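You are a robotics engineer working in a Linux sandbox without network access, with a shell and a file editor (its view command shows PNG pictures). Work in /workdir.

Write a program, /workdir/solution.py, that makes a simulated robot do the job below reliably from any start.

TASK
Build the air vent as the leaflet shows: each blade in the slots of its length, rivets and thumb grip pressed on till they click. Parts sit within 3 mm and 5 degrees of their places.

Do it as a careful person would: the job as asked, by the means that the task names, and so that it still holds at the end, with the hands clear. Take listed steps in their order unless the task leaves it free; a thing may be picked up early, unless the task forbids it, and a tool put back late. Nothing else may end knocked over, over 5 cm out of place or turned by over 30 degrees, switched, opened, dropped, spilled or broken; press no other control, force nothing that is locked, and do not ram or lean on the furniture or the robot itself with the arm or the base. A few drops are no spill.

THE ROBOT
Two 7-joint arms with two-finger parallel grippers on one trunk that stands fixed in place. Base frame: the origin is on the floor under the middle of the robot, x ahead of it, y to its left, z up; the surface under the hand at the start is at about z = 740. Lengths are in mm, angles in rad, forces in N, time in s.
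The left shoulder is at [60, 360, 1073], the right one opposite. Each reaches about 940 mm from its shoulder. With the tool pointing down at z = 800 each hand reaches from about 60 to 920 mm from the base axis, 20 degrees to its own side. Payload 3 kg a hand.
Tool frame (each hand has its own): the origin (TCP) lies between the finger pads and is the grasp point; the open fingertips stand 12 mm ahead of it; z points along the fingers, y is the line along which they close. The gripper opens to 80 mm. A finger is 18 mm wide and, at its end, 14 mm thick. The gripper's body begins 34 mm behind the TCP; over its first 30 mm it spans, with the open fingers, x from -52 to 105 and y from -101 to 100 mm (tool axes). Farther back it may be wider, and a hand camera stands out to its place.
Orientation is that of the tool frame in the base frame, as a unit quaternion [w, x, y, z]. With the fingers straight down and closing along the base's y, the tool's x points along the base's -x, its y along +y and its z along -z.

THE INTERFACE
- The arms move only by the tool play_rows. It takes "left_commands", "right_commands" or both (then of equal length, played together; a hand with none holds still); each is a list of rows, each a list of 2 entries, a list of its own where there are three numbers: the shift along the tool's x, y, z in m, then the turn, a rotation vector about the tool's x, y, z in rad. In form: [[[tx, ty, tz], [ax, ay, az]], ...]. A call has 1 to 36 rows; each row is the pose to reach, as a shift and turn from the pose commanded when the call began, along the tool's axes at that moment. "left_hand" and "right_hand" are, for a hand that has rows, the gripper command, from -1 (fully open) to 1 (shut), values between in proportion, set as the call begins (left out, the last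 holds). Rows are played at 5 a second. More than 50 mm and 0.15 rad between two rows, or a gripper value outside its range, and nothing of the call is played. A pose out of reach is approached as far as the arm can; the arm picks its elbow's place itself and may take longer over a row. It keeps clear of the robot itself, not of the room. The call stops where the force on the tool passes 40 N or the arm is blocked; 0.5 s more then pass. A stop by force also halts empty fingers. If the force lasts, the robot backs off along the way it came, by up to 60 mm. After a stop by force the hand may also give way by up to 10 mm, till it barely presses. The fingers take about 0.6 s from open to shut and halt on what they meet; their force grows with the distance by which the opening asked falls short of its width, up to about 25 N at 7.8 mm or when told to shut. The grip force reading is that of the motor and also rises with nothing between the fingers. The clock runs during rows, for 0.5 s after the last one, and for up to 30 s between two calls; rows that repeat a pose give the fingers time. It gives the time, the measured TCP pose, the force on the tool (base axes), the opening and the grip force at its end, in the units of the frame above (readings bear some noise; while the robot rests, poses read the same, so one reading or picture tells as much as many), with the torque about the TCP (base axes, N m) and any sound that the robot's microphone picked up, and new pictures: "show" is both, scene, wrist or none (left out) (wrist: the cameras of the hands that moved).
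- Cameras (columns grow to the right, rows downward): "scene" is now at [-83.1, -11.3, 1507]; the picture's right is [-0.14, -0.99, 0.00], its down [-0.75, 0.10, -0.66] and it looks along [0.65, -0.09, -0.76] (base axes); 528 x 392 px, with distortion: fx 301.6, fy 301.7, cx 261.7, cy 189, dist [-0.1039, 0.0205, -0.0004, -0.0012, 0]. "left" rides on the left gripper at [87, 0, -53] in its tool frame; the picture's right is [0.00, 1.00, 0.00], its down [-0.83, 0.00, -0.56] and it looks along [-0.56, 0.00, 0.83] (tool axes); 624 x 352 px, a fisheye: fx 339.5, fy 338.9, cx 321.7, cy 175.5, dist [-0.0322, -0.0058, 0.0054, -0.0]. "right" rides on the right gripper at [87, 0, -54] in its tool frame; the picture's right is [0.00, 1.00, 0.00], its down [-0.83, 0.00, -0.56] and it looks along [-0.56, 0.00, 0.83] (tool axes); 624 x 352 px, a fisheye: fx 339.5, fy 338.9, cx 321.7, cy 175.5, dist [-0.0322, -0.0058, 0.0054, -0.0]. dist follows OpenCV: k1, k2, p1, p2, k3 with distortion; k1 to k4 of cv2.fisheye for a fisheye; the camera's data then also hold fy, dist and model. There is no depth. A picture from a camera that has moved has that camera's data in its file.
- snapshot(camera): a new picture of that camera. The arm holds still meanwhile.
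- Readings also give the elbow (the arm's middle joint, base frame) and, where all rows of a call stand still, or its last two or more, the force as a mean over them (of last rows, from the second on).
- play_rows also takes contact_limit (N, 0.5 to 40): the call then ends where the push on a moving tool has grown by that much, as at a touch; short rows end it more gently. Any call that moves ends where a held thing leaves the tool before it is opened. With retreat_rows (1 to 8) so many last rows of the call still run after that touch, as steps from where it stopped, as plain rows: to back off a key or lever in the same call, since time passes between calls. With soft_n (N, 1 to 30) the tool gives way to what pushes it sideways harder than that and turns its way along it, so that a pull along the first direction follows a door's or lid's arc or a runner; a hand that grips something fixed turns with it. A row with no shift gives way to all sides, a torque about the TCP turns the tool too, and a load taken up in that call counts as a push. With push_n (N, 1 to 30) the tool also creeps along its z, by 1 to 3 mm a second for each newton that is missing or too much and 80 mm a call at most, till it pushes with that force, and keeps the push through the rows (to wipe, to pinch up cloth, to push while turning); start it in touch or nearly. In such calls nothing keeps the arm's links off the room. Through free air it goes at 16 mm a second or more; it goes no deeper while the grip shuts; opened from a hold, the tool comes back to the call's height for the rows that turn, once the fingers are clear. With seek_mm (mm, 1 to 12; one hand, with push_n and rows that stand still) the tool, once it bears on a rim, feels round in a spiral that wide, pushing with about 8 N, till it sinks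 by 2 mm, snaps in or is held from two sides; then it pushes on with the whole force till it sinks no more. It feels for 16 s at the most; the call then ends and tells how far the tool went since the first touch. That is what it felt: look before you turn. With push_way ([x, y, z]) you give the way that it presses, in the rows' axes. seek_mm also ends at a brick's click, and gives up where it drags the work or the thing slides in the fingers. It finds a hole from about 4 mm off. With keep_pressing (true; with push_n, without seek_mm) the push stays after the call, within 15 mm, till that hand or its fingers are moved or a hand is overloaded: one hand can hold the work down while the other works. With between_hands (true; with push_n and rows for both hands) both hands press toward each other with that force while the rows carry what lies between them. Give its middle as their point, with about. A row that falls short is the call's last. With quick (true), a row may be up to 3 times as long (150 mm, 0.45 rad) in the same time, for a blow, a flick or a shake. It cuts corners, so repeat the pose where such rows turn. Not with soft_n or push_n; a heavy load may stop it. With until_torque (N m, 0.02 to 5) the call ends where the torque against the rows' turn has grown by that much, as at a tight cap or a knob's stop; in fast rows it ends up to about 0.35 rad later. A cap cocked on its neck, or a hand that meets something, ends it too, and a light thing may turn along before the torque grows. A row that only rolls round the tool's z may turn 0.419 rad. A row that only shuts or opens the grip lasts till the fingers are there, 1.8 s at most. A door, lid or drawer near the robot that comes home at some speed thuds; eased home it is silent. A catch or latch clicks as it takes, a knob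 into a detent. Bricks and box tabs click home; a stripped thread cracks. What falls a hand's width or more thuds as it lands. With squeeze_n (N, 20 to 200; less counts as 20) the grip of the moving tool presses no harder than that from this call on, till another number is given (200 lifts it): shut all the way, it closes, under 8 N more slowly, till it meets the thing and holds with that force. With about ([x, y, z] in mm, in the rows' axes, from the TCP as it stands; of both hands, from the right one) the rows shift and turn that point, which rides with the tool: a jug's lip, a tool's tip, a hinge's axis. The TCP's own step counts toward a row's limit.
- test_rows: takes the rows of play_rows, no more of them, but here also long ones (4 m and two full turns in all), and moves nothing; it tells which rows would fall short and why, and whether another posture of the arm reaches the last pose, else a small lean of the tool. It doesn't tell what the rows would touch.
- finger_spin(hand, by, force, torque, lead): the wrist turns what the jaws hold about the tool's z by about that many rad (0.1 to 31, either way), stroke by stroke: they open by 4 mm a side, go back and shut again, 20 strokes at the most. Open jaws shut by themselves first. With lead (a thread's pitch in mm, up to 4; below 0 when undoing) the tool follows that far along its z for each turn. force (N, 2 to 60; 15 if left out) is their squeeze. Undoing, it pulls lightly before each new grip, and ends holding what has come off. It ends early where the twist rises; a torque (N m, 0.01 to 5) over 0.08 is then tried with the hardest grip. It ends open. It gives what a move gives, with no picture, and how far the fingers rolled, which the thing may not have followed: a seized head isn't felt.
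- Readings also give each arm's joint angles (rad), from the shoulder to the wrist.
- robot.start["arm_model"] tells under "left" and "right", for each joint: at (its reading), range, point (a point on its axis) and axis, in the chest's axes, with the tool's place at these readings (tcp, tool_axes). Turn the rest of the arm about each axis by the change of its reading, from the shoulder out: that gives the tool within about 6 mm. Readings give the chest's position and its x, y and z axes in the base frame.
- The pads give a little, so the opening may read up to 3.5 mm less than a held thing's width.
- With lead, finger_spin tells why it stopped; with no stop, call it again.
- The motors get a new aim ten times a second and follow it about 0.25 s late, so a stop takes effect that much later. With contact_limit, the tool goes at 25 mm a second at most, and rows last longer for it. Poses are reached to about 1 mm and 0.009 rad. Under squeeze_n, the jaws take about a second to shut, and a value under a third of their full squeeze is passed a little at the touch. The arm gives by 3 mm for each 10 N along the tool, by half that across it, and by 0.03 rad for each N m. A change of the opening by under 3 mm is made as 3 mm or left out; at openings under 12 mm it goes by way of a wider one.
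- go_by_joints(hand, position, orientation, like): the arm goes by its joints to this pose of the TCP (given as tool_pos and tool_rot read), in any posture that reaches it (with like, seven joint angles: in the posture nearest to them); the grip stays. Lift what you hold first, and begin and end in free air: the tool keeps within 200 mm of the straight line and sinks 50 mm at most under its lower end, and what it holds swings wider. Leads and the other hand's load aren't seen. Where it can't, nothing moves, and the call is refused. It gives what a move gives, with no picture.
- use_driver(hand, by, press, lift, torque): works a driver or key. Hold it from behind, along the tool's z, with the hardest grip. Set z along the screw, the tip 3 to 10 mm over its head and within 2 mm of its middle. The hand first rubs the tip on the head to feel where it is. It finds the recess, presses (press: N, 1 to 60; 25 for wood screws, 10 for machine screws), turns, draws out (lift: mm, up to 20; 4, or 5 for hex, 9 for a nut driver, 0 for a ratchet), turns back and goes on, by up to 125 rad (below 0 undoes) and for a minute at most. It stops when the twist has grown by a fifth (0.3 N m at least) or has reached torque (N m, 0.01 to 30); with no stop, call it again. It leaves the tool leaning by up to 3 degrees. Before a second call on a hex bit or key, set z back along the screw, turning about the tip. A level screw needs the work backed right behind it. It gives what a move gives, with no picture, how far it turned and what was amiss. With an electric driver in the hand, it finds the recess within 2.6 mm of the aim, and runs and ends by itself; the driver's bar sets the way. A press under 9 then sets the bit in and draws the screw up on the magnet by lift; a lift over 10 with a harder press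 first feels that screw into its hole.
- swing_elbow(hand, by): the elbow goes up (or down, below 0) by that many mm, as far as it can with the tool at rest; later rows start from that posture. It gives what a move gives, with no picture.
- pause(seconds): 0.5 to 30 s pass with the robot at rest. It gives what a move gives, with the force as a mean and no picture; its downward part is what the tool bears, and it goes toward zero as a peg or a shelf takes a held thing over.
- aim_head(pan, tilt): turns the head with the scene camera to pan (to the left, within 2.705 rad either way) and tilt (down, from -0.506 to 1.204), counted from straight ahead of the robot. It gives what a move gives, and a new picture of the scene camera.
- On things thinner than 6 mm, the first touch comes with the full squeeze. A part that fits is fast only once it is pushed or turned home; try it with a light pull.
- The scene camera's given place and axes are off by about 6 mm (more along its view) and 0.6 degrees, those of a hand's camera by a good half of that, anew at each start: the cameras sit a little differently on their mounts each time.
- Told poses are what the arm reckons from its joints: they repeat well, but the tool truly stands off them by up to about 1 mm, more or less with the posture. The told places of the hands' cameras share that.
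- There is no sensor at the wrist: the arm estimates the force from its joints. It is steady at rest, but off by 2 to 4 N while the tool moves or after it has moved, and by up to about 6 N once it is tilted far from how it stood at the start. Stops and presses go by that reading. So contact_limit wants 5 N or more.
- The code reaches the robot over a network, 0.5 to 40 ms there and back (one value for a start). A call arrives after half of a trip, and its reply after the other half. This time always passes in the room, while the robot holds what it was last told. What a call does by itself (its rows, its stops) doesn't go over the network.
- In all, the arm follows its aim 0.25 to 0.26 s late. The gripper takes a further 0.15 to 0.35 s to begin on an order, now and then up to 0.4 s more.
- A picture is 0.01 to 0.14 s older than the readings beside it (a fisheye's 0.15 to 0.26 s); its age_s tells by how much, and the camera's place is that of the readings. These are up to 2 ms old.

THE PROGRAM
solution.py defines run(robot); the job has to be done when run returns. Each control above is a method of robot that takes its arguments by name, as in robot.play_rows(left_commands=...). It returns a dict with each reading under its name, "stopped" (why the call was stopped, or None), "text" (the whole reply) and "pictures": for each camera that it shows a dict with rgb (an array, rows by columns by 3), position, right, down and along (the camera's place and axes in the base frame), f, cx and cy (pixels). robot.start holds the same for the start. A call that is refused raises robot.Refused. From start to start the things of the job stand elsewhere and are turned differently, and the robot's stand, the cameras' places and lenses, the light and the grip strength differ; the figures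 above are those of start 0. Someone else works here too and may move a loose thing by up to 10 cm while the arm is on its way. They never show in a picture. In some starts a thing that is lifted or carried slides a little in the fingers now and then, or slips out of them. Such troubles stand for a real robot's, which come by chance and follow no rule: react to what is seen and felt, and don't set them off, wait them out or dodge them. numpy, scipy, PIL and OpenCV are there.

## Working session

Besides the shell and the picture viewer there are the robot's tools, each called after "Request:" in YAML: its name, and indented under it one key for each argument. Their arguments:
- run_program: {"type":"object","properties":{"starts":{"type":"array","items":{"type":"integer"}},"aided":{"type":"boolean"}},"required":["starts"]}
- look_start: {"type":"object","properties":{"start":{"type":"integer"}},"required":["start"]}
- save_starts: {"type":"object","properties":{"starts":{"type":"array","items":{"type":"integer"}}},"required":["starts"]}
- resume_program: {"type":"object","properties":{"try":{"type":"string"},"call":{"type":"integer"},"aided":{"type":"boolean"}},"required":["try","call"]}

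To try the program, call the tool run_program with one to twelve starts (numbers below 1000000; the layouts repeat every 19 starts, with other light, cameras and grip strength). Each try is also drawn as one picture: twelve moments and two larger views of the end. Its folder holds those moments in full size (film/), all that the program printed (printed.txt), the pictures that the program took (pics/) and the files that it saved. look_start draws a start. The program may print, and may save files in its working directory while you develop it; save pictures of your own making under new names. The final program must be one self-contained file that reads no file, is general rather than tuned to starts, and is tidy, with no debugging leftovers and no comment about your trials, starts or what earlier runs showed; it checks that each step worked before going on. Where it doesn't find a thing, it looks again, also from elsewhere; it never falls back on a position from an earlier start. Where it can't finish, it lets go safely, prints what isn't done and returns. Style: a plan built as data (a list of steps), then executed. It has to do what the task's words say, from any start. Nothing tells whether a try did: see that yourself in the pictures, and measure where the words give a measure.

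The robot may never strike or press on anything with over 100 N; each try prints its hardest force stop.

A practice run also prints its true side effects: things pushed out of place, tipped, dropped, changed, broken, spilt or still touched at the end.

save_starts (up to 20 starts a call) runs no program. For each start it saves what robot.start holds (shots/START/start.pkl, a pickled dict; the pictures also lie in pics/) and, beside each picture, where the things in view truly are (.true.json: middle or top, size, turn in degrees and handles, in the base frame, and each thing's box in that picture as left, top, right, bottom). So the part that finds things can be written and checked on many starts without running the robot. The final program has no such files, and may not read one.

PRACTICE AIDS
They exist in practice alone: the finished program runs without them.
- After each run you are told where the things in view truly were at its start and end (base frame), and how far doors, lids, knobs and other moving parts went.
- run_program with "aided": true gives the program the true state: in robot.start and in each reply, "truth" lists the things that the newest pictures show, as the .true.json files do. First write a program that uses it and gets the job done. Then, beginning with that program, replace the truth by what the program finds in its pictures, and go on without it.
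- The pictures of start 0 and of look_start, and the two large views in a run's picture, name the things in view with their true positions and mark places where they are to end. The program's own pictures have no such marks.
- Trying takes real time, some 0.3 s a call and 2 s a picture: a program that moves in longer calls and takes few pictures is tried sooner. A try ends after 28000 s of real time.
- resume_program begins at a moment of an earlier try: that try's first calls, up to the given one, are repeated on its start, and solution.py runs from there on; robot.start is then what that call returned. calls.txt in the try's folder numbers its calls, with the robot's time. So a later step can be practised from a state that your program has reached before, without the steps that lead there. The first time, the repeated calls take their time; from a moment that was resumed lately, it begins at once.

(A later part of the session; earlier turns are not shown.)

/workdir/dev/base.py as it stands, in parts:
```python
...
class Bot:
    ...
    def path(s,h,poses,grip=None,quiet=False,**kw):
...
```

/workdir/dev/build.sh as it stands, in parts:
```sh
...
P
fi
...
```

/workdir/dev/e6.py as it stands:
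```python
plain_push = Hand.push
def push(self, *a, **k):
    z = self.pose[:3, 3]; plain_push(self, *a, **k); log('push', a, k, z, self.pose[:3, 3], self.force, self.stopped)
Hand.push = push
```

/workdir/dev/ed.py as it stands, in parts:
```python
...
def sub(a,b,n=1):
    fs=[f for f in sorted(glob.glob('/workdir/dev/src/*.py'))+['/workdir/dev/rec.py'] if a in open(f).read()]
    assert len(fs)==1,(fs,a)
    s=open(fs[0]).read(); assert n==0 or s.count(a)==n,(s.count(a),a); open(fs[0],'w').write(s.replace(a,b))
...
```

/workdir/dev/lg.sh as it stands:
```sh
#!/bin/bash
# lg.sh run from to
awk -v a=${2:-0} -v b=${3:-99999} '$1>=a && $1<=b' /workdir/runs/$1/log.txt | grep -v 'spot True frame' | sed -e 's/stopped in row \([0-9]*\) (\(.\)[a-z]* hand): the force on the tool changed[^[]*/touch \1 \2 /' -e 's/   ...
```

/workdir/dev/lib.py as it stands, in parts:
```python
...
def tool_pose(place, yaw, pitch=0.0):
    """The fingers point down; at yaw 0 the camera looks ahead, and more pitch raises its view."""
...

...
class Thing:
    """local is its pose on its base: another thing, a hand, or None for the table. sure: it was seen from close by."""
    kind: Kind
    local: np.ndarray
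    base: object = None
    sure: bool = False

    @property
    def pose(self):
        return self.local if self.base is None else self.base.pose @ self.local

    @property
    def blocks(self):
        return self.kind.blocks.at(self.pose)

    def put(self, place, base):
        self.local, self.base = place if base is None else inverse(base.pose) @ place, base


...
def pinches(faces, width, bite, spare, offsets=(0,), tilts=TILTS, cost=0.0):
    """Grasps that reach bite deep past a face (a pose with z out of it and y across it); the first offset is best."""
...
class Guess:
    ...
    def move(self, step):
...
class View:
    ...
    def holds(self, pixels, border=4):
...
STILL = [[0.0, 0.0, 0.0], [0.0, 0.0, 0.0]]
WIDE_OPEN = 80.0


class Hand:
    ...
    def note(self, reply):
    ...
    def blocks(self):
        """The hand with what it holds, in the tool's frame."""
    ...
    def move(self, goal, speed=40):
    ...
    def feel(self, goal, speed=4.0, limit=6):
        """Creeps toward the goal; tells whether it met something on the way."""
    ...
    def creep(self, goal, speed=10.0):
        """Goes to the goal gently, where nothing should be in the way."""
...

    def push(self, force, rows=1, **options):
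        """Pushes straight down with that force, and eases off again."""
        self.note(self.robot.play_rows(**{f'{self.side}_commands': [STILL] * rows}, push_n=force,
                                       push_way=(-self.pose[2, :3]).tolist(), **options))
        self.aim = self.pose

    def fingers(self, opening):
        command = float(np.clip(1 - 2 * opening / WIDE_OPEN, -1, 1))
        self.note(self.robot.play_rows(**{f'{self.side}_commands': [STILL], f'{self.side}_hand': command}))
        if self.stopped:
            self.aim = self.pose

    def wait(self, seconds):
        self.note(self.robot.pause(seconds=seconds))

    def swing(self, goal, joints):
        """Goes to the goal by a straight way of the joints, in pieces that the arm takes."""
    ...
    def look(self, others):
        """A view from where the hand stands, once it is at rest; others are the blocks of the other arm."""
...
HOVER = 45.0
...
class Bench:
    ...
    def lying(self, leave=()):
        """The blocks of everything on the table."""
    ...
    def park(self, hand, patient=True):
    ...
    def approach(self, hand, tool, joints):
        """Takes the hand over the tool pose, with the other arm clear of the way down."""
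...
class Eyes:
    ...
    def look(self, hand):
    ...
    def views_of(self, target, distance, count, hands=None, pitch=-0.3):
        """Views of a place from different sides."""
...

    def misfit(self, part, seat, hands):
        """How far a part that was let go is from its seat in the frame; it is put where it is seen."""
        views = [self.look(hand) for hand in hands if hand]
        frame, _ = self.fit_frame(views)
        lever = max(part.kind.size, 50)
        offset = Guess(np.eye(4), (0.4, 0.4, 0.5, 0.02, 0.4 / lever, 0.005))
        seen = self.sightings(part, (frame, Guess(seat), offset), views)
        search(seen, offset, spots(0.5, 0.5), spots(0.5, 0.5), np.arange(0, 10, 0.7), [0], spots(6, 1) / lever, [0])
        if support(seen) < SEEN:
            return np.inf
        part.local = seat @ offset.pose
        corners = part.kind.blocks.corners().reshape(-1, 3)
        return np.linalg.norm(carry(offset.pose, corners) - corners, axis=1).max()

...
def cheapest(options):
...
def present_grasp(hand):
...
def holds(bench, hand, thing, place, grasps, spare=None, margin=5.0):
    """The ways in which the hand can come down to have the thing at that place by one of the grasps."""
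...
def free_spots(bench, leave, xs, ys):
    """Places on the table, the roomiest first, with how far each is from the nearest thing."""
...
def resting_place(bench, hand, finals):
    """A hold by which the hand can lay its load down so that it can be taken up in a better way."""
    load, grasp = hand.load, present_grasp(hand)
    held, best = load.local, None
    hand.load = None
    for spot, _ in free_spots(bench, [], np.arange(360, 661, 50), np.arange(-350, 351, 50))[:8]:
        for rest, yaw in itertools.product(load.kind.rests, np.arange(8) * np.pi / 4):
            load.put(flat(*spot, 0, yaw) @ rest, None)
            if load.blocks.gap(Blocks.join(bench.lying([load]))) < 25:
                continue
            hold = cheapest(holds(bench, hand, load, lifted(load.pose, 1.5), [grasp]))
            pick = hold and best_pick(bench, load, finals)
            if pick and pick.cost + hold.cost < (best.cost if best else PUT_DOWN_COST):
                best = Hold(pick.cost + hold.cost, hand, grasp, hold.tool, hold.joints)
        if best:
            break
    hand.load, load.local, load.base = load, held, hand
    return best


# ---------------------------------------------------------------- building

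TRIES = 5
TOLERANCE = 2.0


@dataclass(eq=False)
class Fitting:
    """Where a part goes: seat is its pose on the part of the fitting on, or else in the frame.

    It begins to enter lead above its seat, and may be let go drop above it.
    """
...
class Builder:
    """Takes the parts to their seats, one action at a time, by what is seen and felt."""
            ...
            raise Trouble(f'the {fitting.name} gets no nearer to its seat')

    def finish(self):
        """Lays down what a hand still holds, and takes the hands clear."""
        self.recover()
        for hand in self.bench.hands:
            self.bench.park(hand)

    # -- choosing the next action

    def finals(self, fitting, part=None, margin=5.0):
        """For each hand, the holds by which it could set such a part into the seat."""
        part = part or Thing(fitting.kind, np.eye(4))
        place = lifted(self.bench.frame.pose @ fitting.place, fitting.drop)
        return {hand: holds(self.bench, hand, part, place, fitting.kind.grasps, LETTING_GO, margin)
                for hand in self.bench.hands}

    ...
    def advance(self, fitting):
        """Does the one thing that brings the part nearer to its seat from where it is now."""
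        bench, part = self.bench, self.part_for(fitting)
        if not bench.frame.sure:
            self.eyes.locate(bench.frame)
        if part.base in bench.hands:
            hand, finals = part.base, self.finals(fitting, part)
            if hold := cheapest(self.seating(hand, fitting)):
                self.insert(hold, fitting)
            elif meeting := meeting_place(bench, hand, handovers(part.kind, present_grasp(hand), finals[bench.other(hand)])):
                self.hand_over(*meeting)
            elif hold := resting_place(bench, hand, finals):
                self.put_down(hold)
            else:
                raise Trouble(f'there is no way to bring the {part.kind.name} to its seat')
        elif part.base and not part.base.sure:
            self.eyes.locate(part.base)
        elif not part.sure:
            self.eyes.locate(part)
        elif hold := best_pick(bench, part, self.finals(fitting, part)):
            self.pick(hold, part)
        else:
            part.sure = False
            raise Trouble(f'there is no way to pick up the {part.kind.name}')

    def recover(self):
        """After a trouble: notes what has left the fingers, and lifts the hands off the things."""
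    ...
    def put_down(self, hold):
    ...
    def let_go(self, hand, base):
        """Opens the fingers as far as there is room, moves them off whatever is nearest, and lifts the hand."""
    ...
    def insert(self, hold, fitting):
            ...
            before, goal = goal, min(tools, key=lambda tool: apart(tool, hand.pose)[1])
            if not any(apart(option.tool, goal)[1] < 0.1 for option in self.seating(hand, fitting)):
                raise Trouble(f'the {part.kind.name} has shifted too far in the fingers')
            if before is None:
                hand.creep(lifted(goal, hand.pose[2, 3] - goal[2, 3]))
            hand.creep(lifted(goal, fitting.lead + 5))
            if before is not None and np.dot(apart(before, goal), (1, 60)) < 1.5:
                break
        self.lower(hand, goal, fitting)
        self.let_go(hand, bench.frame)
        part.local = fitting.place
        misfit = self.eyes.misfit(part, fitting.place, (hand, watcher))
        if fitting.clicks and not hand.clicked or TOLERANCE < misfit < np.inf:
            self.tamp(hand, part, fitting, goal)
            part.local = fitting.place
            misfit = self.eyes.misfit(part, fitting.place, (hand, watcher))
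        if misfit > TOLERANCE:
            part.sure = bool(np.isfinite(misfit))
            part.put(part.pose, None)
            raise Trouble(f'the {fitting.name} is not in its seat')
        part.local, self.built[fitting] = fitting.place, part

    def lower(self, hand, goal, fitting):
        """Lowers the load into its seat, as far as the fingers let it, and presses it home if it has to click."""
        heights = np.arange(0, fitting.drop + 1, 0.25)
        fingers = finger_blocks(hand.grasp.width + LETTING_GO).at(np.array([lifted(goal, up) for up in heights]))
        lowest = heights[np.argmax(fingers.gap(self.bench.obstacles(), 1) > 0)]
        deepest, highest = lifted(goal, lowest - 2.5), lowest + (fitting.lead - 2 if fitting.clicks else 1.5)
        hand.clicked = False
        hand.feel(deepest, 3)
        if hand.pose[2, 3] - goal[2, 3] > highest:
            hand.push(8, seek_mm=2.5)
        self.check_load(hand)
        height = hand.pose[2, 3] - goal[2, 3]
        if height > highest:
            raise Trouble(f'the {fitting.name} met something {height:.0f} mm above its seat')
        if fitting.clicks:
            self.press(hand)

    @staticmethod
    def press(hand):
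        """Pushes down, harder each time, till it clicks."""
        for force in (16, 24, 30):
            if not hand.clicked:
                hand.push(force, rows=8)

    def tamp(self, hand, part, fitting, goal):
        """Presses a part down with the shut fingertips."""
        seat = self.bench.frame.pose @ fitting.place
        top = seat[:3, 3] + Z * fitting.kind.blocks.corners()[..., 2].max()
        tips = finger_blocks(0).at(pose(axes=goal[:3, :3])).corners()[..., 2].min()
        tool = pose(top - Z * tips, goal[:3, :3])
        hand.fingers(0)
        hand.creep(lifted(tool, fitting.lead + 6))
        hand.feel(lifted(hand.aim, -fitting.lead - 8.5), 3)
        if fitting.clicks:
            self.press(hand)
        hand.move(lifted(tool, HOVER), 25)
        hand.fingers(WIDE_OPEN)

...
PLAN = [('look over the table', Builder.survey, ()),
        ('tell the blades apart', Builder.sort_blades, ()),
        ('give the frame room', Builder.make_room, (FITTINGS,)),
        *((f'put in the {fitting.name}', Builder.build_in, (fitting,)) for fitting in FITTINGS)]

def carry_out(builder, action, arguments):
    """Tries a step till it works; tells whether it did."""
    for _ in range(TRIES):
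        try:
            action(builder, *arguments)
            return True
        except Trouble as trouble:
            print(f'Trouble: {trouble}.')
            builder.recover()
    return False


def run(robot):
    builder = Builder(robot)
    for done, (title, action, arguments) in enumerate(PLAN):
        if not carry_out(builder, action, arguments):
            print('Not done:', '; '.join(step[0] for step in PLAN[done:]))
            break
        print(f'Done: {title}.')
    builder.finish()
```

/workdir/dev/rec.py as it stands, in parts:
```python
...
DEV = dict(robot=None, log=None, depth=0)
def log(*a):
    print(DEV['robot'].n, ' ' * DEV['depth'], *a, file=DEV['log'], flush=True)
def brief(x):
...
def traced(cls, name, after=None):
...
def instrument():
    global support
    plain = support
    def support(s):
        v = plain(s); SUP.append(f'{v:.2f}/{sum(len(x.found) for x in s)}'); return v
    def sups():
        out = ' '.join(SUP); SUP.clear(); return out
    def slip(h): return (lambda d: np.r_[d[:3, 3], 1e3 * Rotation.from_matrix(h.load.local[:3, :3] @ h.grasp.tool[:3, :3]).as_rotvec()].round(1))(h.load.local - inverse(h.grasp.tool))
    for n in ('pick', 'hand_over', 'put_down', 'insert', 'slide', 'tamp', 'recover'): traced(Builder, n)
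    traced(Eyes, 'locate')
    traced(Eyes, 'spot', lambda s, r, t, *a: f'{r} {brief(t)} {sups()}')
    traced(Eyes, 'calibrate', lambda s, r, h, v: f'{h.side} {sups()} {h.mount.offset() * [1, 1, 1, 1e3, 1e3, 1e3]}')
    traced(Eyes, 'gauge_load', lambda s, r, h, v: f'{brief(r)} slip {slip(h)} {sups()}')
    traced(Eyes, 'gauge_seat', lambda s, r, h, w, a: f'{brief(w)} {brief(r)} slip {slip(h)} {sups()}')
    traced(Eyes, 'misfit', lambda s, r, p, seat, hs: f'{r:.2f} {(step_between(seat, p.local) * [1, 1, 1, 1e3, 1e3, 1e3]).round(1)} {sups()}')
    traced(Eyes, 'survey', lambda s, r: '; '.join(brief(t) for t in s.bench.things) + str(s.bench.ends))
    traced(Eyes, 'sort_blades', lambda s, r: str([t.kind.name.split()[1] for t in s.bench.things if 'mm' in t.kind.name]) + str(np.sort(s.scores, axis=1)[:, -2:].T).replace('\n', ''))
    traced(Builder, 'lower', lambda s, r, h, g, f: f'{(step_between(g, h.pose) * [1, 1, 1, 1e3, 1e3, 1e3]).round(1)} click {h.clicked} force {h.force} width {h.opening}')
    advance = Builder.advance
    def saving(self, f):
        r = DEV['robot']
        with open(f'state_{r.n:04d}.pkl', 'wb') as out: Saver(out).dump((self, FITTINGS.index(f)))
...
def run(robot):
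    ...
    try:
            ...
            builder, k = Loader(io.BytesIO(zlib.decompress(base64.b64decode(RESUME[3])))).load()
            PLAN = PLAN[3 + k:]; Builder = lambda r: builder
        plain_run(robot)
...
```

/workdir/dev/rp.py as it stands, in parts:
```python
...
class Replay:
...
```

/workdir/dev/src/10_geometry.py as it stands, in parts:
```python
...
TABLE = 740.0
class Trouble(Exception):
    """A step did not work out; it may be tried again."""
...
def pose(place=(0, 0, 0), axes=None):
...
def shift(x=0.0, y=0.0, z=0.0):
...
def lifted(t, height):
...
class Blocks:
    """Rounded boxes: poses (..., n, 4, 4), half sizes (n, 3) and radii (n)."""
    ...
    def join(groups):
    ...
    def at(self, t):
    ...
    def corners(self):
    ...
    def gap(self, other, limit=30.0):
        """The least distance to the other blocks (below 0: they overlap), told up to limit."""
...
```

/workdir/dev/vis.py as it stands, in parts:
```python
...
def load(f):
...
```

```bash
cd /workdir && dev/lg.sh 018_start4 560 680 200; cat > dev/c20.py <<'E'
from rp import *
r=Replay('018_start4',0,0)
for i in list(range(514,523))+list(range(585,600)):
    n,kw,rep=r.cs[i-r.off]
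    if isinstance(rep,dict) and 'left_width' in rep:
        h='left' if 'left_commands' in kw else 'right'
        rows=kw.get(h+'_commands',[[[0,0,0]]])
        print(i,n[:5],h,kw.get(h+'_hand',''),kw.get('push_n',''),len(rows),np.round(np.array(rows[-1][0])*1000,1),rep[h+'_tool_pos'],rep[h+'_width'],rep[h+'_ft_force'],rep['time_s'], [l for l in rep['text'].split('\n')[-3:]][-1][:100])
E
python3 dev/c20.py
```

```text
563 hand_over left cost 0.0 w5.4 (360.0,0.0,805.0 90.0) tilt 0.79 right cost 0.0 w13 (0.0,0.0,9.6 180.0) tilt 0.00
568 gauge_load (360.0,-15.6,810.8 89.8) slip [ 0.5 -0. -0.1 -0. 6.3 0.1] 0.88/46 0.88/46 0.88/46
572 gauge_load (360.0,-15.6,810.9 89.8) slip [ 0.4 -0. -0.1 -0. -39.2 0.2] 0.86/94 0.81/102 0.81/102
579 insert right cost 0.1 w13 (666.7,124.3,778.6 -131.2) tilt 0.00 rivet at the narrow end of the first keeper rail
590 gauge_seat left (634.5,55.8,758.1 -116.4) slip [-0.3 -0.1 -0.1 0.5 11. -0. ] 0.77/105 0.77/105 0.77/105
596 gauge_seat left (634.0,56.2,758.3 -116.2) slip [-0.1 -0.1 -0.2 0.4 3.2 0. ] 0.76/51 0.72/99 0.74/97
598 >> play_rows touch 36 r [[-1.1, 0.5, -1.9], [-0.8, -1.3, 0.5]]
599 push (16,) {'rows': 8} [667. 124.1 778.2] [668. 124.6 777.5] [-5.5 -6.2 15.5] None
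600 >> play_rows heard: snap [[-1.1, 0.5, -1.9], [-9.9, -7.8, 23.8]]
600 push (24,) {'rows': 8} [668. 124.6 777.5] [668.2 125. 776.2] [-9.9 -7.8 23.8] None
600 lower [-1.5 -0. 0.8 -0.5 -6.5 -0.2] click True force [-9.9 -7.8 23.8] width 11.7
603 TROUBLE in insert the right hand was stopped: out of reach
603 recover
605 pick left cost 0.1 w13 (668.3,125.1,776.4 138.8) tilt 0.01 rivet@(668.4,125.1,766.8 48.8)
610 spot True rivet@(668.4,123.9,766.8 38.3) 1.00/26
615 insert left cost 0.1 w13 (666.8,124.1,778.6 138.8) tilt 0.00 rivet at the narrow end of the first keeper rail
622 spot False frame@(569.3,105.6,754.0 142.5) 0.13/458
622 TROUBLE in gauge_seat the frame is not where it was
622 recover
624 locate frame@(569.3,105.6,754.0 142.5)
631 spot False frame@(569.3,105.6,754.0 142.5) 0.18/739 0.16/724
645 spot False frame@(578.8,87.6,754.0 147.9) 0.24/800 0.26/805
663 spot False frame@(613.5,133.5,754.0 147.9) 0.10/648 0.15/513
663 TROUBLE in locate the frame is nowhere to be seen
663 recover
665 locate frame@(569.3,105.6,754.0 142.5)
673 spot False frame@(569.3,105.6,754.0 142.5) 0.23/727 0.20/667
514 play_ left   1 [-0.7  0.1  0.2] [599.5, -9.6, 797.3] 11.0 [1.0, 0.2, -0.7] 774.7 head pan, tilt: [0.162, 0.939]
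515 play_ left   36 [ 0.6 -0.2 21.5] [599.8, -9.6, 780.0] 11.0 [1.0, -0.2, -0.4] 782.2 stopped in row 35 (left hand): the force on the tool changed by as much as was asked; the commanded 
516 play_ left  16 8 [0. 0. 0.] [600.4, -10.1, 779.2] 11.0 [-4.4, 3.9, 15.5] 784.3 head pan, tilt: [0.162, 0.939]
517 play_ left  24 8 [0. 0. 0.] [600.4, -10.4, 778.2] 10.8 [-7.1, 5.6, 24.4] 786.4 heard: snap
518 play_ left 0.475  1 [0. 0. 0.] [600.0, -10.3, 778.2] 20.9 [1.3, 0.4, -1.7] 788.1 head pan, tilt: [0.162, 0.939]
519 play_ left   1 [-0.   0.  -0.3] [600.9, -10.9, 775.1] 20.7 [-6.9, 3.4, 17.0] 788.9 head pan, tilt: [0.162, 0.939]
520 play_ left   9 [ -1.3   0.4 -45. ] [599.8, -9.6, 810.8] 20.9 [0.7, -0.4, -1.1] 791.2 head pan, tilt: [0.162, 0.939]
521 play_ left -1.0  1 [0. 0. 0.] [599.9, -9.6, 810.9] 80.0 [0.7, -0.3, -1.3] 792.7 head pan, tilt: [0.162, 0.939]
522 pause right   1 [0 0 0] [499.9, -110.9, 903.5] 79.6 [-1.4, 0.9, -2.1] 794.0 head pan, tilt: [0.162, 0.939]
585 go_by right   1 [0 0 0] [666.7, 124.3, 824.1] 11.7 [0.7, -2.6, -0.3] 936.7 head pan, tilt: [0.162, 0.939]
586 play_ left -1.0  1 [0. 0. 0.] [612.1, 255.7, 902.9] 80.0 [-1.1, 0.6, -2.0] 938.0 head pan, tilt: [0.162, 0.939]
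587 pause right   1 [0 0 0] [666.7, 124.3, 823.9] 11.7 [0.5, -2.4, -0.7] 939.4 head pan, tilt: [0.162, 0.939]
589 pause right   1 [0 0 0] [666.7, 124.3, 823.9] 11.7 [0.5, -2.6, -0.6] 940.7 head pan, tilt: [0.162, 0.939]
591 play_ right   1 [ 0.1 -1.3 -0.3] [668.0, 123.4, 823.4] 11.7 [-0.4, -2.5, -0.7] 943.9 head pan, tilt: [0.162, 0.939]
592 play_ right   14 [ 0.3  0.2 27.9] [667.8, 123.0, 796.2] 11.7 [-1.2, -1.6, -0.4] 947.2 head pan, tilt: [0.162, 0.939]
593 pause right   1 [0 0 0] [667.9, 122.9, 796.4] 11.7 [-1.1, -1.7, -0.2] 948.5 head pan, tilt: [0.162, 0.939]
595 pause right   1 [0 0 0] [667.9, 122.9, 796.4] 11.7 [-1.0, -1.9, -0.3] 949.9 head pan, tilt: [0.162, 0.939]
597 play_ right   1 [-0.1  0.7 -0. ] [666.8, 124.4, 796.4] 11.7 [-0.9, -2.0, -0.8] 953.0 head pan, tilt: [0.162, 0.939]
598 play_ right   36 [ 0.   0.  21.5] [667.0, 124.1, 778.2] 11.7 [-0.8, -1.3, 0.5] 960.8 stopped in row 36 (right hand): the force on the tool changed by as much as was asked; the commanded
599 play_ right  16 8 [0. 0. 0.] [668.0, 124.6, 777.5] 11.7 [-5.5, -6.2, 15.5] 962.9 head pan, tilt: [0.162, 0.939]
```

```bash
cd /workdir && cat > /tmp/e.py <<'E'
import sys; sys.path.insert(0,'/workdir/dev'); from ed import *
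cut('''    def push(self, force, rows=1, **options):''','''    def fingers(self''','''    def push(self, force, rows=1, **options):
        """Pushes straight down with that force."""
        self.note(self.robot.play_rows(**{f'{self.side}_commands': [STILL] * rows}, push_n=force,
                                       push_way=(-self.pose[2, :3]).tolist(), **options))
        self.aim = self.pose

    def press(self):
        """Pushes down, harder each time, till something clicks, and eases off; tells whether it clicked."""
        for force in (16, 24, 30):
            if not self.clicked:
                self.push(force, rows=8)
                self.aim = lifted(self.pose, -GIVE * max(self.force[2], 0))
        self.swing(self.pose, self.joints)
        return self.clicked

''')
sub('''WIDE_OPEN = 80.0
''','''WIDE_OPEN = 80.0
GIVE = 0.4
''')
sub('''    sure: bool = False

''','''    sure: bool = False
    clicked: bool = False

''')
cut('''        self.lower(hand, goal, fitting)
        self.let_go''','''    def lower(self''','''        self.lower(hand, goal, fitting)
        self.let_go(hand, bench.frame)
        self.settle(part, fitting, [self.eyes.look(one) for one in (hand, watcher) if one])

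    def settle(self, part, fitting, views=()):
        """Checks a part that was let go in the frame, and presses it down while it stands proud or has not clicked."""
        for tamps_left in (2, 1, 0):
            views = views or self.eyes.views_of(part.pose[:3, 3], 150 + part.kind.size, 2, pitch=0.1)
            misfit = self.eyes.misfit(part, fitting.place, views)
            if part.clicked or misfit <= TOLERANCE and not (fitting.clicks and tamps_left):
                part.local, self.built[fitting] = fitting.place, part
                return
            if not tamps_left or misfit == np.inf:
                break
            self.tamp(part, fitting)
            views = ()
        part.sure = misfit < np.inf
        part.put(part.pose, None)
        raise Trouble(f'the {fitting.name} is not in its seat')

''')
cut('''        if fitting.clicks:
            self.press(hand)

    @staticmethod
    def press''',None,'''        if fitting.clicks:
            hand.load.clicked = hand.press()

    def tamp(self, part, fitting):
        """Presses a part down with the shut fingertips."""
        top = shift(z=part.kind.blocks.corners()[..., 2].max())
        touches = pinches([top], 0, 0, 0)
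        hold = cheapest([hold for hand in self.bench.free_hands
                         for hold in holds(self.bench, hand, part, part.pose, touches)])
        if not hold:
            raise Trouble(f'there is no way to press on the {fitting.name}')
        hand = hold.hand
        self.bench.approach(hand, hold.tool, hold.joints)
        hand.fingers(0)
        hand.creep(lifted(hold.tool, 8), 14)
        hand.clicked = False
        hand.feel(lifted(hold.tool, -fitting.lead), 3)
        if fitting.clicks:
            part.clicked = hand.press()
        hand.move(lifted(hold.tool, HOVER), 25)


''')
sub('''        elif part.base and not part.base.sure:''','''        elif part.base is bench.frame:
            self.settle(part, fitting)
        elif part.base and not part.base.sure:''')
sub('''    def misfit(self, part, seat, hands):
        """How far a part that was let go is from its seat in the frame; it is put where it is seen."""
        views = [self.look(hand) for hand in hands if hand]
''','''    def misfit(self, part, seat, views):
        """How far a part that was let go is from its seat in the frame; it is put where it is seen."""
''')
cut('''    def finish(self):''','''    # -- choosing the next''','''    def finish(self):
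        """Lays down what a hand still holds, and takes the hands clear."""
        for hand in self.bench.hands:
            if hand.load:
                self.put_down(any_resting_place(self.bench, hand))
        for hand in self.bench.hands:
            self.bench.park(hand)

''')
sub('''    hand.load, load.local, load.base = load, held, hand
    return best
''','''    hand.load, load.local, load.base = load, held, hand
    return best


def any_resting_place(bench, hand):
    """A hold by which the hand can set its load on free table as it hangs in the fingers."""
    for spot, _ in free_spots(bench, [], np.arange(360, 661, 50), np.arange(-350, 351, 50)):
        for yaw in (0, np.pi / 2, -np.pi / 2):
            tool = tool_pose((*spot, 0), yaw)
            tool = lifted(tool, TABLE + 1.5 - hand.blocks().at(tool).corners()[..., 2].min())
            if hold := cheapest(holds(bench, hand, hand.load, tool @ hand.load.local, [present_grasp(hand)])):
                if hand.load.kind.blocks.at(tool @ hand.load.local).gap(Blocks.join(bench.lying())) > 10:
                    return hold
    raise Trouble(f'there is no room to lay the {hand.load.kind.name} down')
''')
cut('''def carry_out(''',None,'''def carry_out(builder, action, arguments):
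    """Tries a step till it works; tells whether it did."""
    for attempt in range(TRIES):
        try:
            if attempt:
                builder.recover()
            action(builder, *arguments)
            return True
        except Trouble as trouble:
            print(f'Trouble: {trouble}.')
    return False


def run(robot):
    builder = Builder(robot)
    for done, (title, action, arguments) in enumerate(PLAN):
        if not carry_out(builder, action, arguments):
            print('Not done:', '; '.join(step[0] for step in PLAN[done:]))
            carry_out(builder, Builder.recover, ())
            break
        print(f'Done: {title}.')
    if not carry_out(builder, Builder.finish, ()):
        print('Not done: take the hands clear')
''')
sub("traced(Eyes, 'misfit', lambda s, r, p, seat, hs:","traced(Hand, 'press', lambda s, r: f'{r} {s.pose[:3, 3]} {s.force}')\n    traced(Eyes, 'misfit', lambda s, r, p, seat, hs:")
sub("click {h.clicked} force","force")
E
python3 /tmp/e.py && dev/build.sh dev/e6.py 012_start4 478
```

```text
2124 solution.pyresume at call 478
```

Request:
resume_program:
  try: "012_start4"
  call: 478

```text
start 4: the program crashed; ended at 1303 s after 318 calls; force stops 0; side effects: none; picture: runs/019_start4/film.png
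truly, at the start (base frame, mm): vent frame middle [577.0, 116.0, 750.0], turned 142.0 degrees; black vent blade middle [584.0, 376.0, 758.0], turned -102.0 degrees; black vent blade middle [508.0, 392.0, 758.0], turned -102.0 degrees; black vent blade middle [635.0, 365.0, 758.0], turned -102.0 degrees; silver vent blade middle [559.0, 382.0, 760.0], turned -102.0 degrees; black vent blade middle [482.0, 398.0, 758.0], turned -102.0 degrees; black vent blade middle [610.0, 371.0, 758.0], turned -102.0 degrees; black vent blade middle [533.0, 387.0, 758.0], turned -102.0 degrees; keeper rail middle [577.0, -102.0, 744.0], turned -47.0 degrees; keeper rail middle [344.0, -100.0, 744.0], turned -26.0 degrees; push rivet middle [635.0, -293.0, 746.0], turned -127.0 degrees; push rivet middle [676.0, -82.0, 746.0], turned 162.0 degrees; push rivet middle [519.0, -210.0, 746.0], turned -71.0 degrees; push rivet middle [780.0, -238.0, 746.0], turned -111.0 degrees; red thumb grip middle [458.0, -73.0, 746.0], turned 143.0 degrees; blade rack middle [559.0, 382.0, 748.0], turned -102.0 degrees
truly, at the end (base frame, mm): vent frame middle [571.0, 106.0, 750.0], turned 142.0 degrees; black vent blade middle [608.0, 154.0, 752.0], turned -38.0 degrees; black vent blade middle [596.0, 138.0, 752.0], turned -38.0 degrees; black vent blade middle [583.0, 122.0, 752.0], turned -38.0 degrees; silver vent blade middle [571.0, 106.0, 754.0], turned -38.0 degrees; black vent blade middle [558.0, 91.0, 752.0], turned -38.0 degrees; black vent blade middle [546.0, 75.0, 752.0], turned -38.0 degrees; black vent blade middle [534.0, 59.0, 752.0], turned -38.0 degrees; keeper rail middle [634.0, 57.0, 759.0], turned -26.0 degrees; keeper rail middle [507.0, 156.0, 759.0], turned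 -49.0 degrees; push rivet middle [564.0, 205.0, 761.0], turned -68.0 degrees; push rivet middle [601.0, -11.0, 761.0], turned -89.0 degrees; push rivet middle [668.0, 124.0, 761.0], turned 38.0 degrees; push rivet middle [450.0, 106.0, 761.0], turned -100.0 degrees; red thumb grip middle [571.0, 106.0, 763.0], turned 142.0 degrees; rivet stand middle [620.0, -220.0, 750.0], turned -90.0 degrees
Done: put in the rivet at the wide end of the first keeper rail.
Done: put in the rivet at the narrow end of the first keeper rail.
Done: put in the rivet at the wide end of the second keeper rail.
Done: put in the rivet at the narrow end of the second keeper rail.
Done: put in the thumb grip.
Traceback (most recent call last):
  File "solution.py", line 2114, in run
    plain_run(robot)
    ~~~~~~~~~^^^^^^^
  File "solution.py", line 2011, in run
    if not carry_out(builder, Builder.finish, ()):
                              ^^^^^^^^^^^^^^
AttributeError: 'function' object has no attribute 'finish'
```

```bash
cd /workdir && python3 - <<'E'
import sys; sys.path.insert(0,'/workdir/dev'); from ed import *
sub("PLAN = PLAN[3 + k:]; Builder = lambda r: builder","PLAN = PLAN[3 + k:]; plain = Builder; Builder = lambda r: builder; Builder.__dict__.update(finish=plain.finish, recover=plain.recover)")
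E
dev/lg.sh 019_start4 510 900 190 | grep -v 'gauge_load\| push '
```

```text
510 >> play_rows touch 35 l [[-0.2, 0.1, 0.1], [-1.9, 0.7, -2.6]]
512 >> play_rows heard: snap [[-8.2, 5.0, 23.2], [-1.8, 0.6, -2.7]]
513 press True [600.2 -10.8 778.6] [-0.9 0.7 0.3]
513 lower [-1.1 0.4 -0.4 4.1 -0.8 2.8] force [-0.9 0.7 0.3] width 11.0
521 misfit 0.60 [ 0.3 0.3 0.4 -1.4 -0.3 -0. ] 0.88/82 0.93/54 0.93/54
521 locate rivet@(516.0,-204.0,746.5 -165.0)
528 spot True rivet@(516.3,-203.5,746.5 -161.1) 0.87/187 0.86/187 0.45/184
528 pick right cost 10.0 w13 (516.3,-203.5,755.0 -71.1) tilt 0.20 rivet@(516.3,-203.5,746.5 -161.1)
531 spot True rivet@(516.3,-203.4,746.5 -160.9) 0.98/97
536 put_down right cost 4.6 w13 (360.0,-200.0,756.5 180.0) tilt 0.20
539 >> play_rows touch 19 r [[-0.4, 0.1, -0.9], [-0.5, -0.1, 0.4]]
543 locate rivet@(359.9,-200.3,746.7 58.5)
549 spot True rivet@(360.1,-199.1,746.5 90.4) 0.89/189 0.92/189 0.48/184
549 pick left cost 4.2 w5.4 (344.8,-199.2,754.1 -179.6) tilt 0.00 rivet@(360.1,-199.1,746.5 90.4)
554 spot True rivet@(360.2,-199.2,746.5 89.9) 0.92/96
559 hand_over left cost 0.0 w5.4 (360.0,0.0,805.0 90.0) tilt 0.79 right cost 0.0 w13 (0.0,0.0,9.6 180.0) tilt 0.00
575 insert right cost 0.1 w13 (667.0,124.4,778.6 -131.3) tilt 0.00 rivet at the narrow end of the first keeper rail
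586 gauge_seat left (634.3,55.8,758.2 -116.5) slip [ 0.4 -0.1 -0.1 0.4 -43.7 0. ] 0.86/91 0.86/91 0.85/91
592 gauge_seat left (633.9,56.1,758.3 -116.2) slip [ 0.3 -0.1 0. 0.3 -27.5 0. ] 0.60/65 0.59/92 0.61/93
597 gauge_seat left (633.9,56.1,758.5 -116.3) slip [ 0.4 -0. -0.2 0. -34. 0. ] 0.28/80 0.66/79 0.66/79
599 >> play_rows touch 33 r [[0.4, -0.1, -1.9], [0.0, -0.6, 0.9]]
601 >> play_rows heard: snap [[0.4, -0.2, -2.0], [-8.9, -7.2, 22.6]]
602 press True [668.7 125.1 776.7] [-1. -1.6 0.5]
602 lower [-1.1 -0.3 0.4 1.2 -4.6 3.3] force [-1. -1.6 0.5] width 11.7
610 misfit 0.82 [-0.2 0.1 0.8 0.2 0.3 0. ] 0.94/86 0.93/86 0.93/86
610 locate rivet@(781.0,-231.5,746.5 150.0)
618 spot True rivet@(781.7,-231.1,746.5 159.4) 0.95/178 0.94/178 0.51/184
618 pick right cost 4.1 w5.4 (776.3,-245.4,754.1 -110.6) tilt 0.00 rivet@(781.7,-231.1,746.5 159.4)
622 spot True rivet@(781.6,-231.3,746.5 159.1) 0.96/98
627 hand_over right cost 0.0 w5.4 (410.0,-250.0,805.0 -90.0) tilt 0.79 left cost 0.0 w13 (0.0,0.0,9.6 180.0) tilt 0.00
642 insert left cost 0.1 w13 (448.6,104.7,778.6 86.2) tilt 0.00 rivet at the wide end of the second keeper rail
649 gauge_seat right (506.1,155.5,758.2 -139.0) slip [-0.6 -0. 0. 0.2 30.1 -0. ] 0.75/94 0.70/92 0.72/91
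655 gauge_seat right (506.2,155.7,758.2 -139.0) slip [-1.1 -0. 0.4 0.4 32.7 -0. ] 0.45/84 0.78/101 0.77/90
657 >> play_rows touch 32 l [[0.4, -0.8, -0.6], [-1.6, -0.1, -1.5]]
658 >> play_rows heard: snap [[-4.6, 2.5, 17.7], [-1.8, -0.4, -1.2]]
659 press True [449.6 107.3 778. ] [ 0.3 -1.2 -0.6]
659 lower [-0.3 0.4 -0.4 -1.4 5.3 -2.8] force [ 0.3 -1.2 -0.6] width 11.5
667 misfit 0.93 [ 0.1 -0.1 0.9 1.4 0. 0. ] 0.86/89 0.80/88 0.80/88
667 locate rivet@(641.0,-286.5,746.5 135.0)
673 spot True rivet@(639.4,-286.7,746.5 142.8) 0.89/189 0.90/189 0.44/184
673 pick right cost 4.1 w5.4 (630.2,-298.8,754.1 -127.2) tilt 0.00 rivet@(639.4,-286.7,746.5 142.8)
676 spot True rivet@(639.3,-286.7,746.5 143.0) 0.99/98
681 hand_over right cost 0.0 w5.4 (410.0,-250.0,805.0 -90.0) tilt 0.79 left cost 0.0 w13 (0.0,0.0,9.6 180.0) tilt 0.00
696 insert left cost 0.0 w13 (564.1,205.5,778.6 115.8) tilt 0.00 rivet at the narrow end of the second keeper rail
703 gauge_seat right (506.4,155.9,758.1 -139.0) slip [-0.3 -0. 0.2 0. 10.6 -0. ] 0.89/114 0.89/114 0.89/114
709 gauge_seat right (506.6,155.7,758.2 -139.0) slip [-0.3 0. 0.2 -0. 30.7 0. ] 0.73/65 0.72/115 0.73/112
714 gauge_seat right (506.4,155.6,757.9 -139.0) slip [-0.1 -0. 0.1 0.1 4.6 0. ] 0.74/115 0.74/112 0.76/110
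719 gauge_seat right (506.5,155.9,758.1 -139.0) slip [-0.4 -0. 0.3 0.2 13.1 -0. ] 0.85/114 0.83/111 0.84/111
721 >> play_rows touch 35 l [[-0.7, -0.5, 1.0], [-1.0, -0.7, -3.1]]
722 >> play_rows heard: snap [[-6.1, 1.2, 15.0], [-0.9, -0.6, -3.1]]
723 press True [563.2 205.5 778.2] [-1. -0.8 1. ]
723 lower [-0.5 -0.2 -0.5 -1.6 -2.1 2.6] force [-1. -0.8 1. ] width 11.0
731 misfit 0.73 [-0.1 0.1 0.7 -0.7 0.3 -0. ] 0.79/84 0.89/52 0.89/52
731 locate thumb grip@(458.5,-74.0,746.5 150.0)
741 spot True thumb grip@(457.9,-73.0,746.5 143.4) 0.73/534 0.73/534 0.57/344 0.26/728 0.71/434 0.57/344 0.26/728
741 pick right cost 5.7 w26 (457.9,-73.0,756.9 -126.6) tilt 0.42 thumb grip@(457.9,-73.0,746.5 143.4)
744 spot True thumb grip@(457.7,-73.5,746.5 143.0) 0.82/186
749 hand_over right cost 0.0 w26 (410.0,-50.0,835.0 -90.0) tilt 1.00 left cost 0.0 w13 (0.0,0.0,13.1 180.0) tilt 0.00
765 insert left cost 0.1 w13 (570.5,106.5,777.1 142.3) tilt 0.00 thumb grip
773 gauge_seat right (570.1,107.0,751.8 142.1) slip [-0.5 -0.1 0.2 0.6 6. 0. ] 0.87/139 0.88/138 0.85/136
779 gauge_seat right (570.3,106.6,751.6 142.3) slip [-0.4 -0.1 -0.1 0.8 -8. -0.8] 0.86/126 0.86/126 0.86/126
784 gauge_seat right (570.0,106.9,751.5 142.4) slip [-0.5 -0.1 0.2 0.5 -6.5 0.1] 0.70/132 0.77/125 0.74/126
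786 >> play_rows touch 23 l [[0.4, -0.5, -0.1], [-0.8, 0.7, -3.4]]
787 >> play_rows heard: snap [[-2.7, 0.3, 14.2], [-0.5, 0.8, -3.3]]
788 press True [570.3 106.4 776.7] [-0.1 -1. -0.2]
788 lower [-1. 0.2 -0.9 1.1 -7.3 -1.4] force [-0.1 -1. -0.2] width 11.7
796 misfit 1.26 [-0.5 -0.3 1.1 5.5 1. -0.2] 0.92/188 0.92/188 0.92/188
796 Traceback (most recent call last):
796 END real 685 cpu 94 sim None
```

View /workdir/runs/019_start4/film.png

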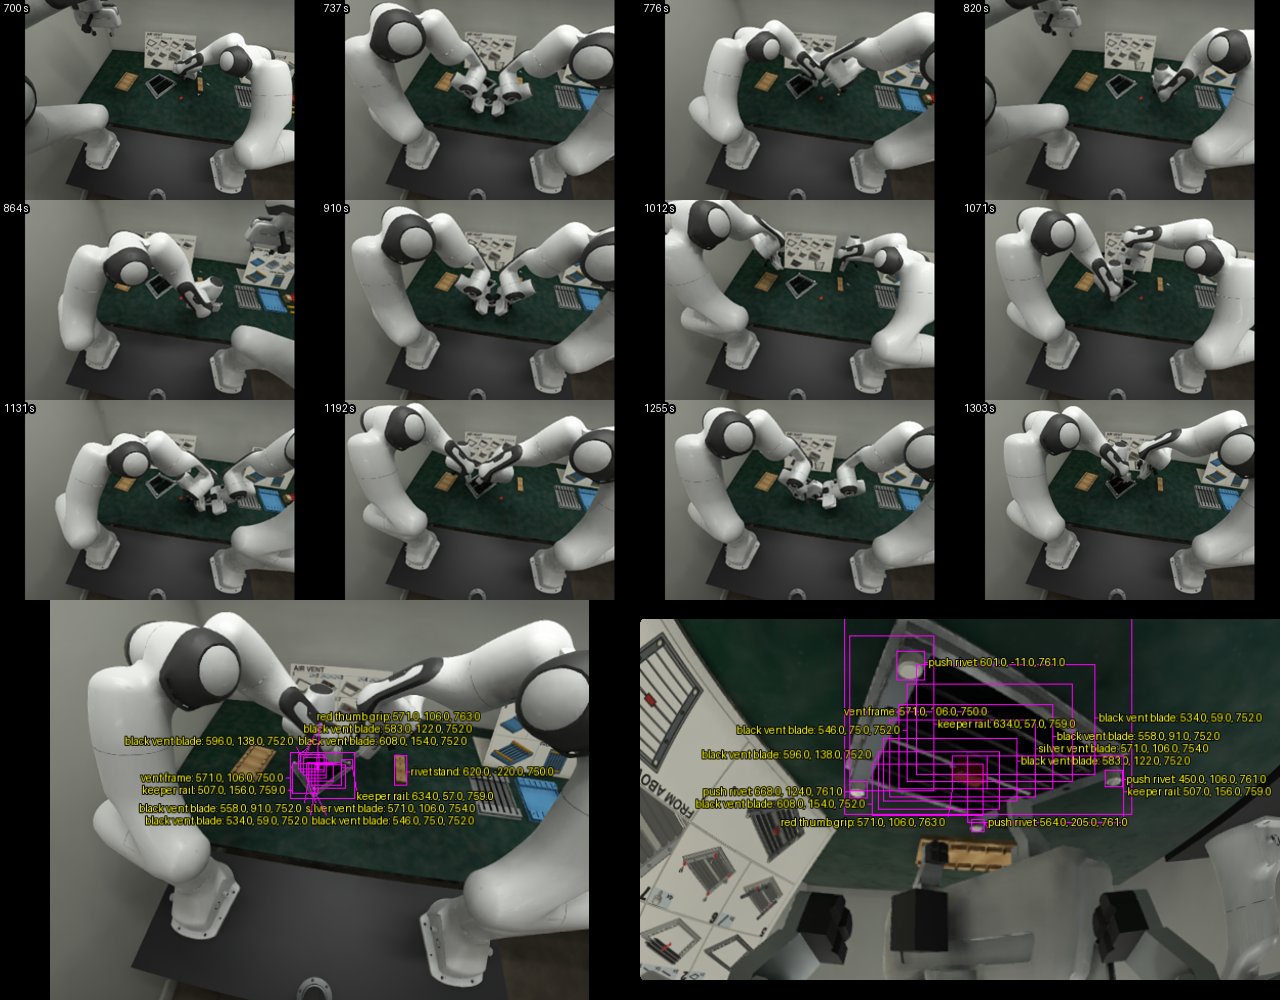

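```bash
cd /workdir && python3 - <<'E'
import sys; sys.path.insert(0,'/workdir/dev'); from ed import *
sub("def log(*a):\n    print(DEV","import builtins\ndef print(*a, **k):\n    if 'file' in k: return builtins.print(*a, **k)\n    log('PRINT', *a)\n    if str(a[0]).startswith('Not'): builtins.print(' '.join(map(str, a))[:90])\ndef log(*a):\n    print(DEV")
sub("for n in ('pick', 'hand_over',","for n in ('settle', 'pick', 'hand_over',")
E
dev/build.sh dev/e0.py; df -h /workdir | tail -1; nproc; free -g | head -2
```

```text
2124 solution.py
/dev/vda        252G  2.0G   80G   3% /
2
               total        used        free      shared  buff/cache   available
Mem:               3           0           3           0           0           3
```

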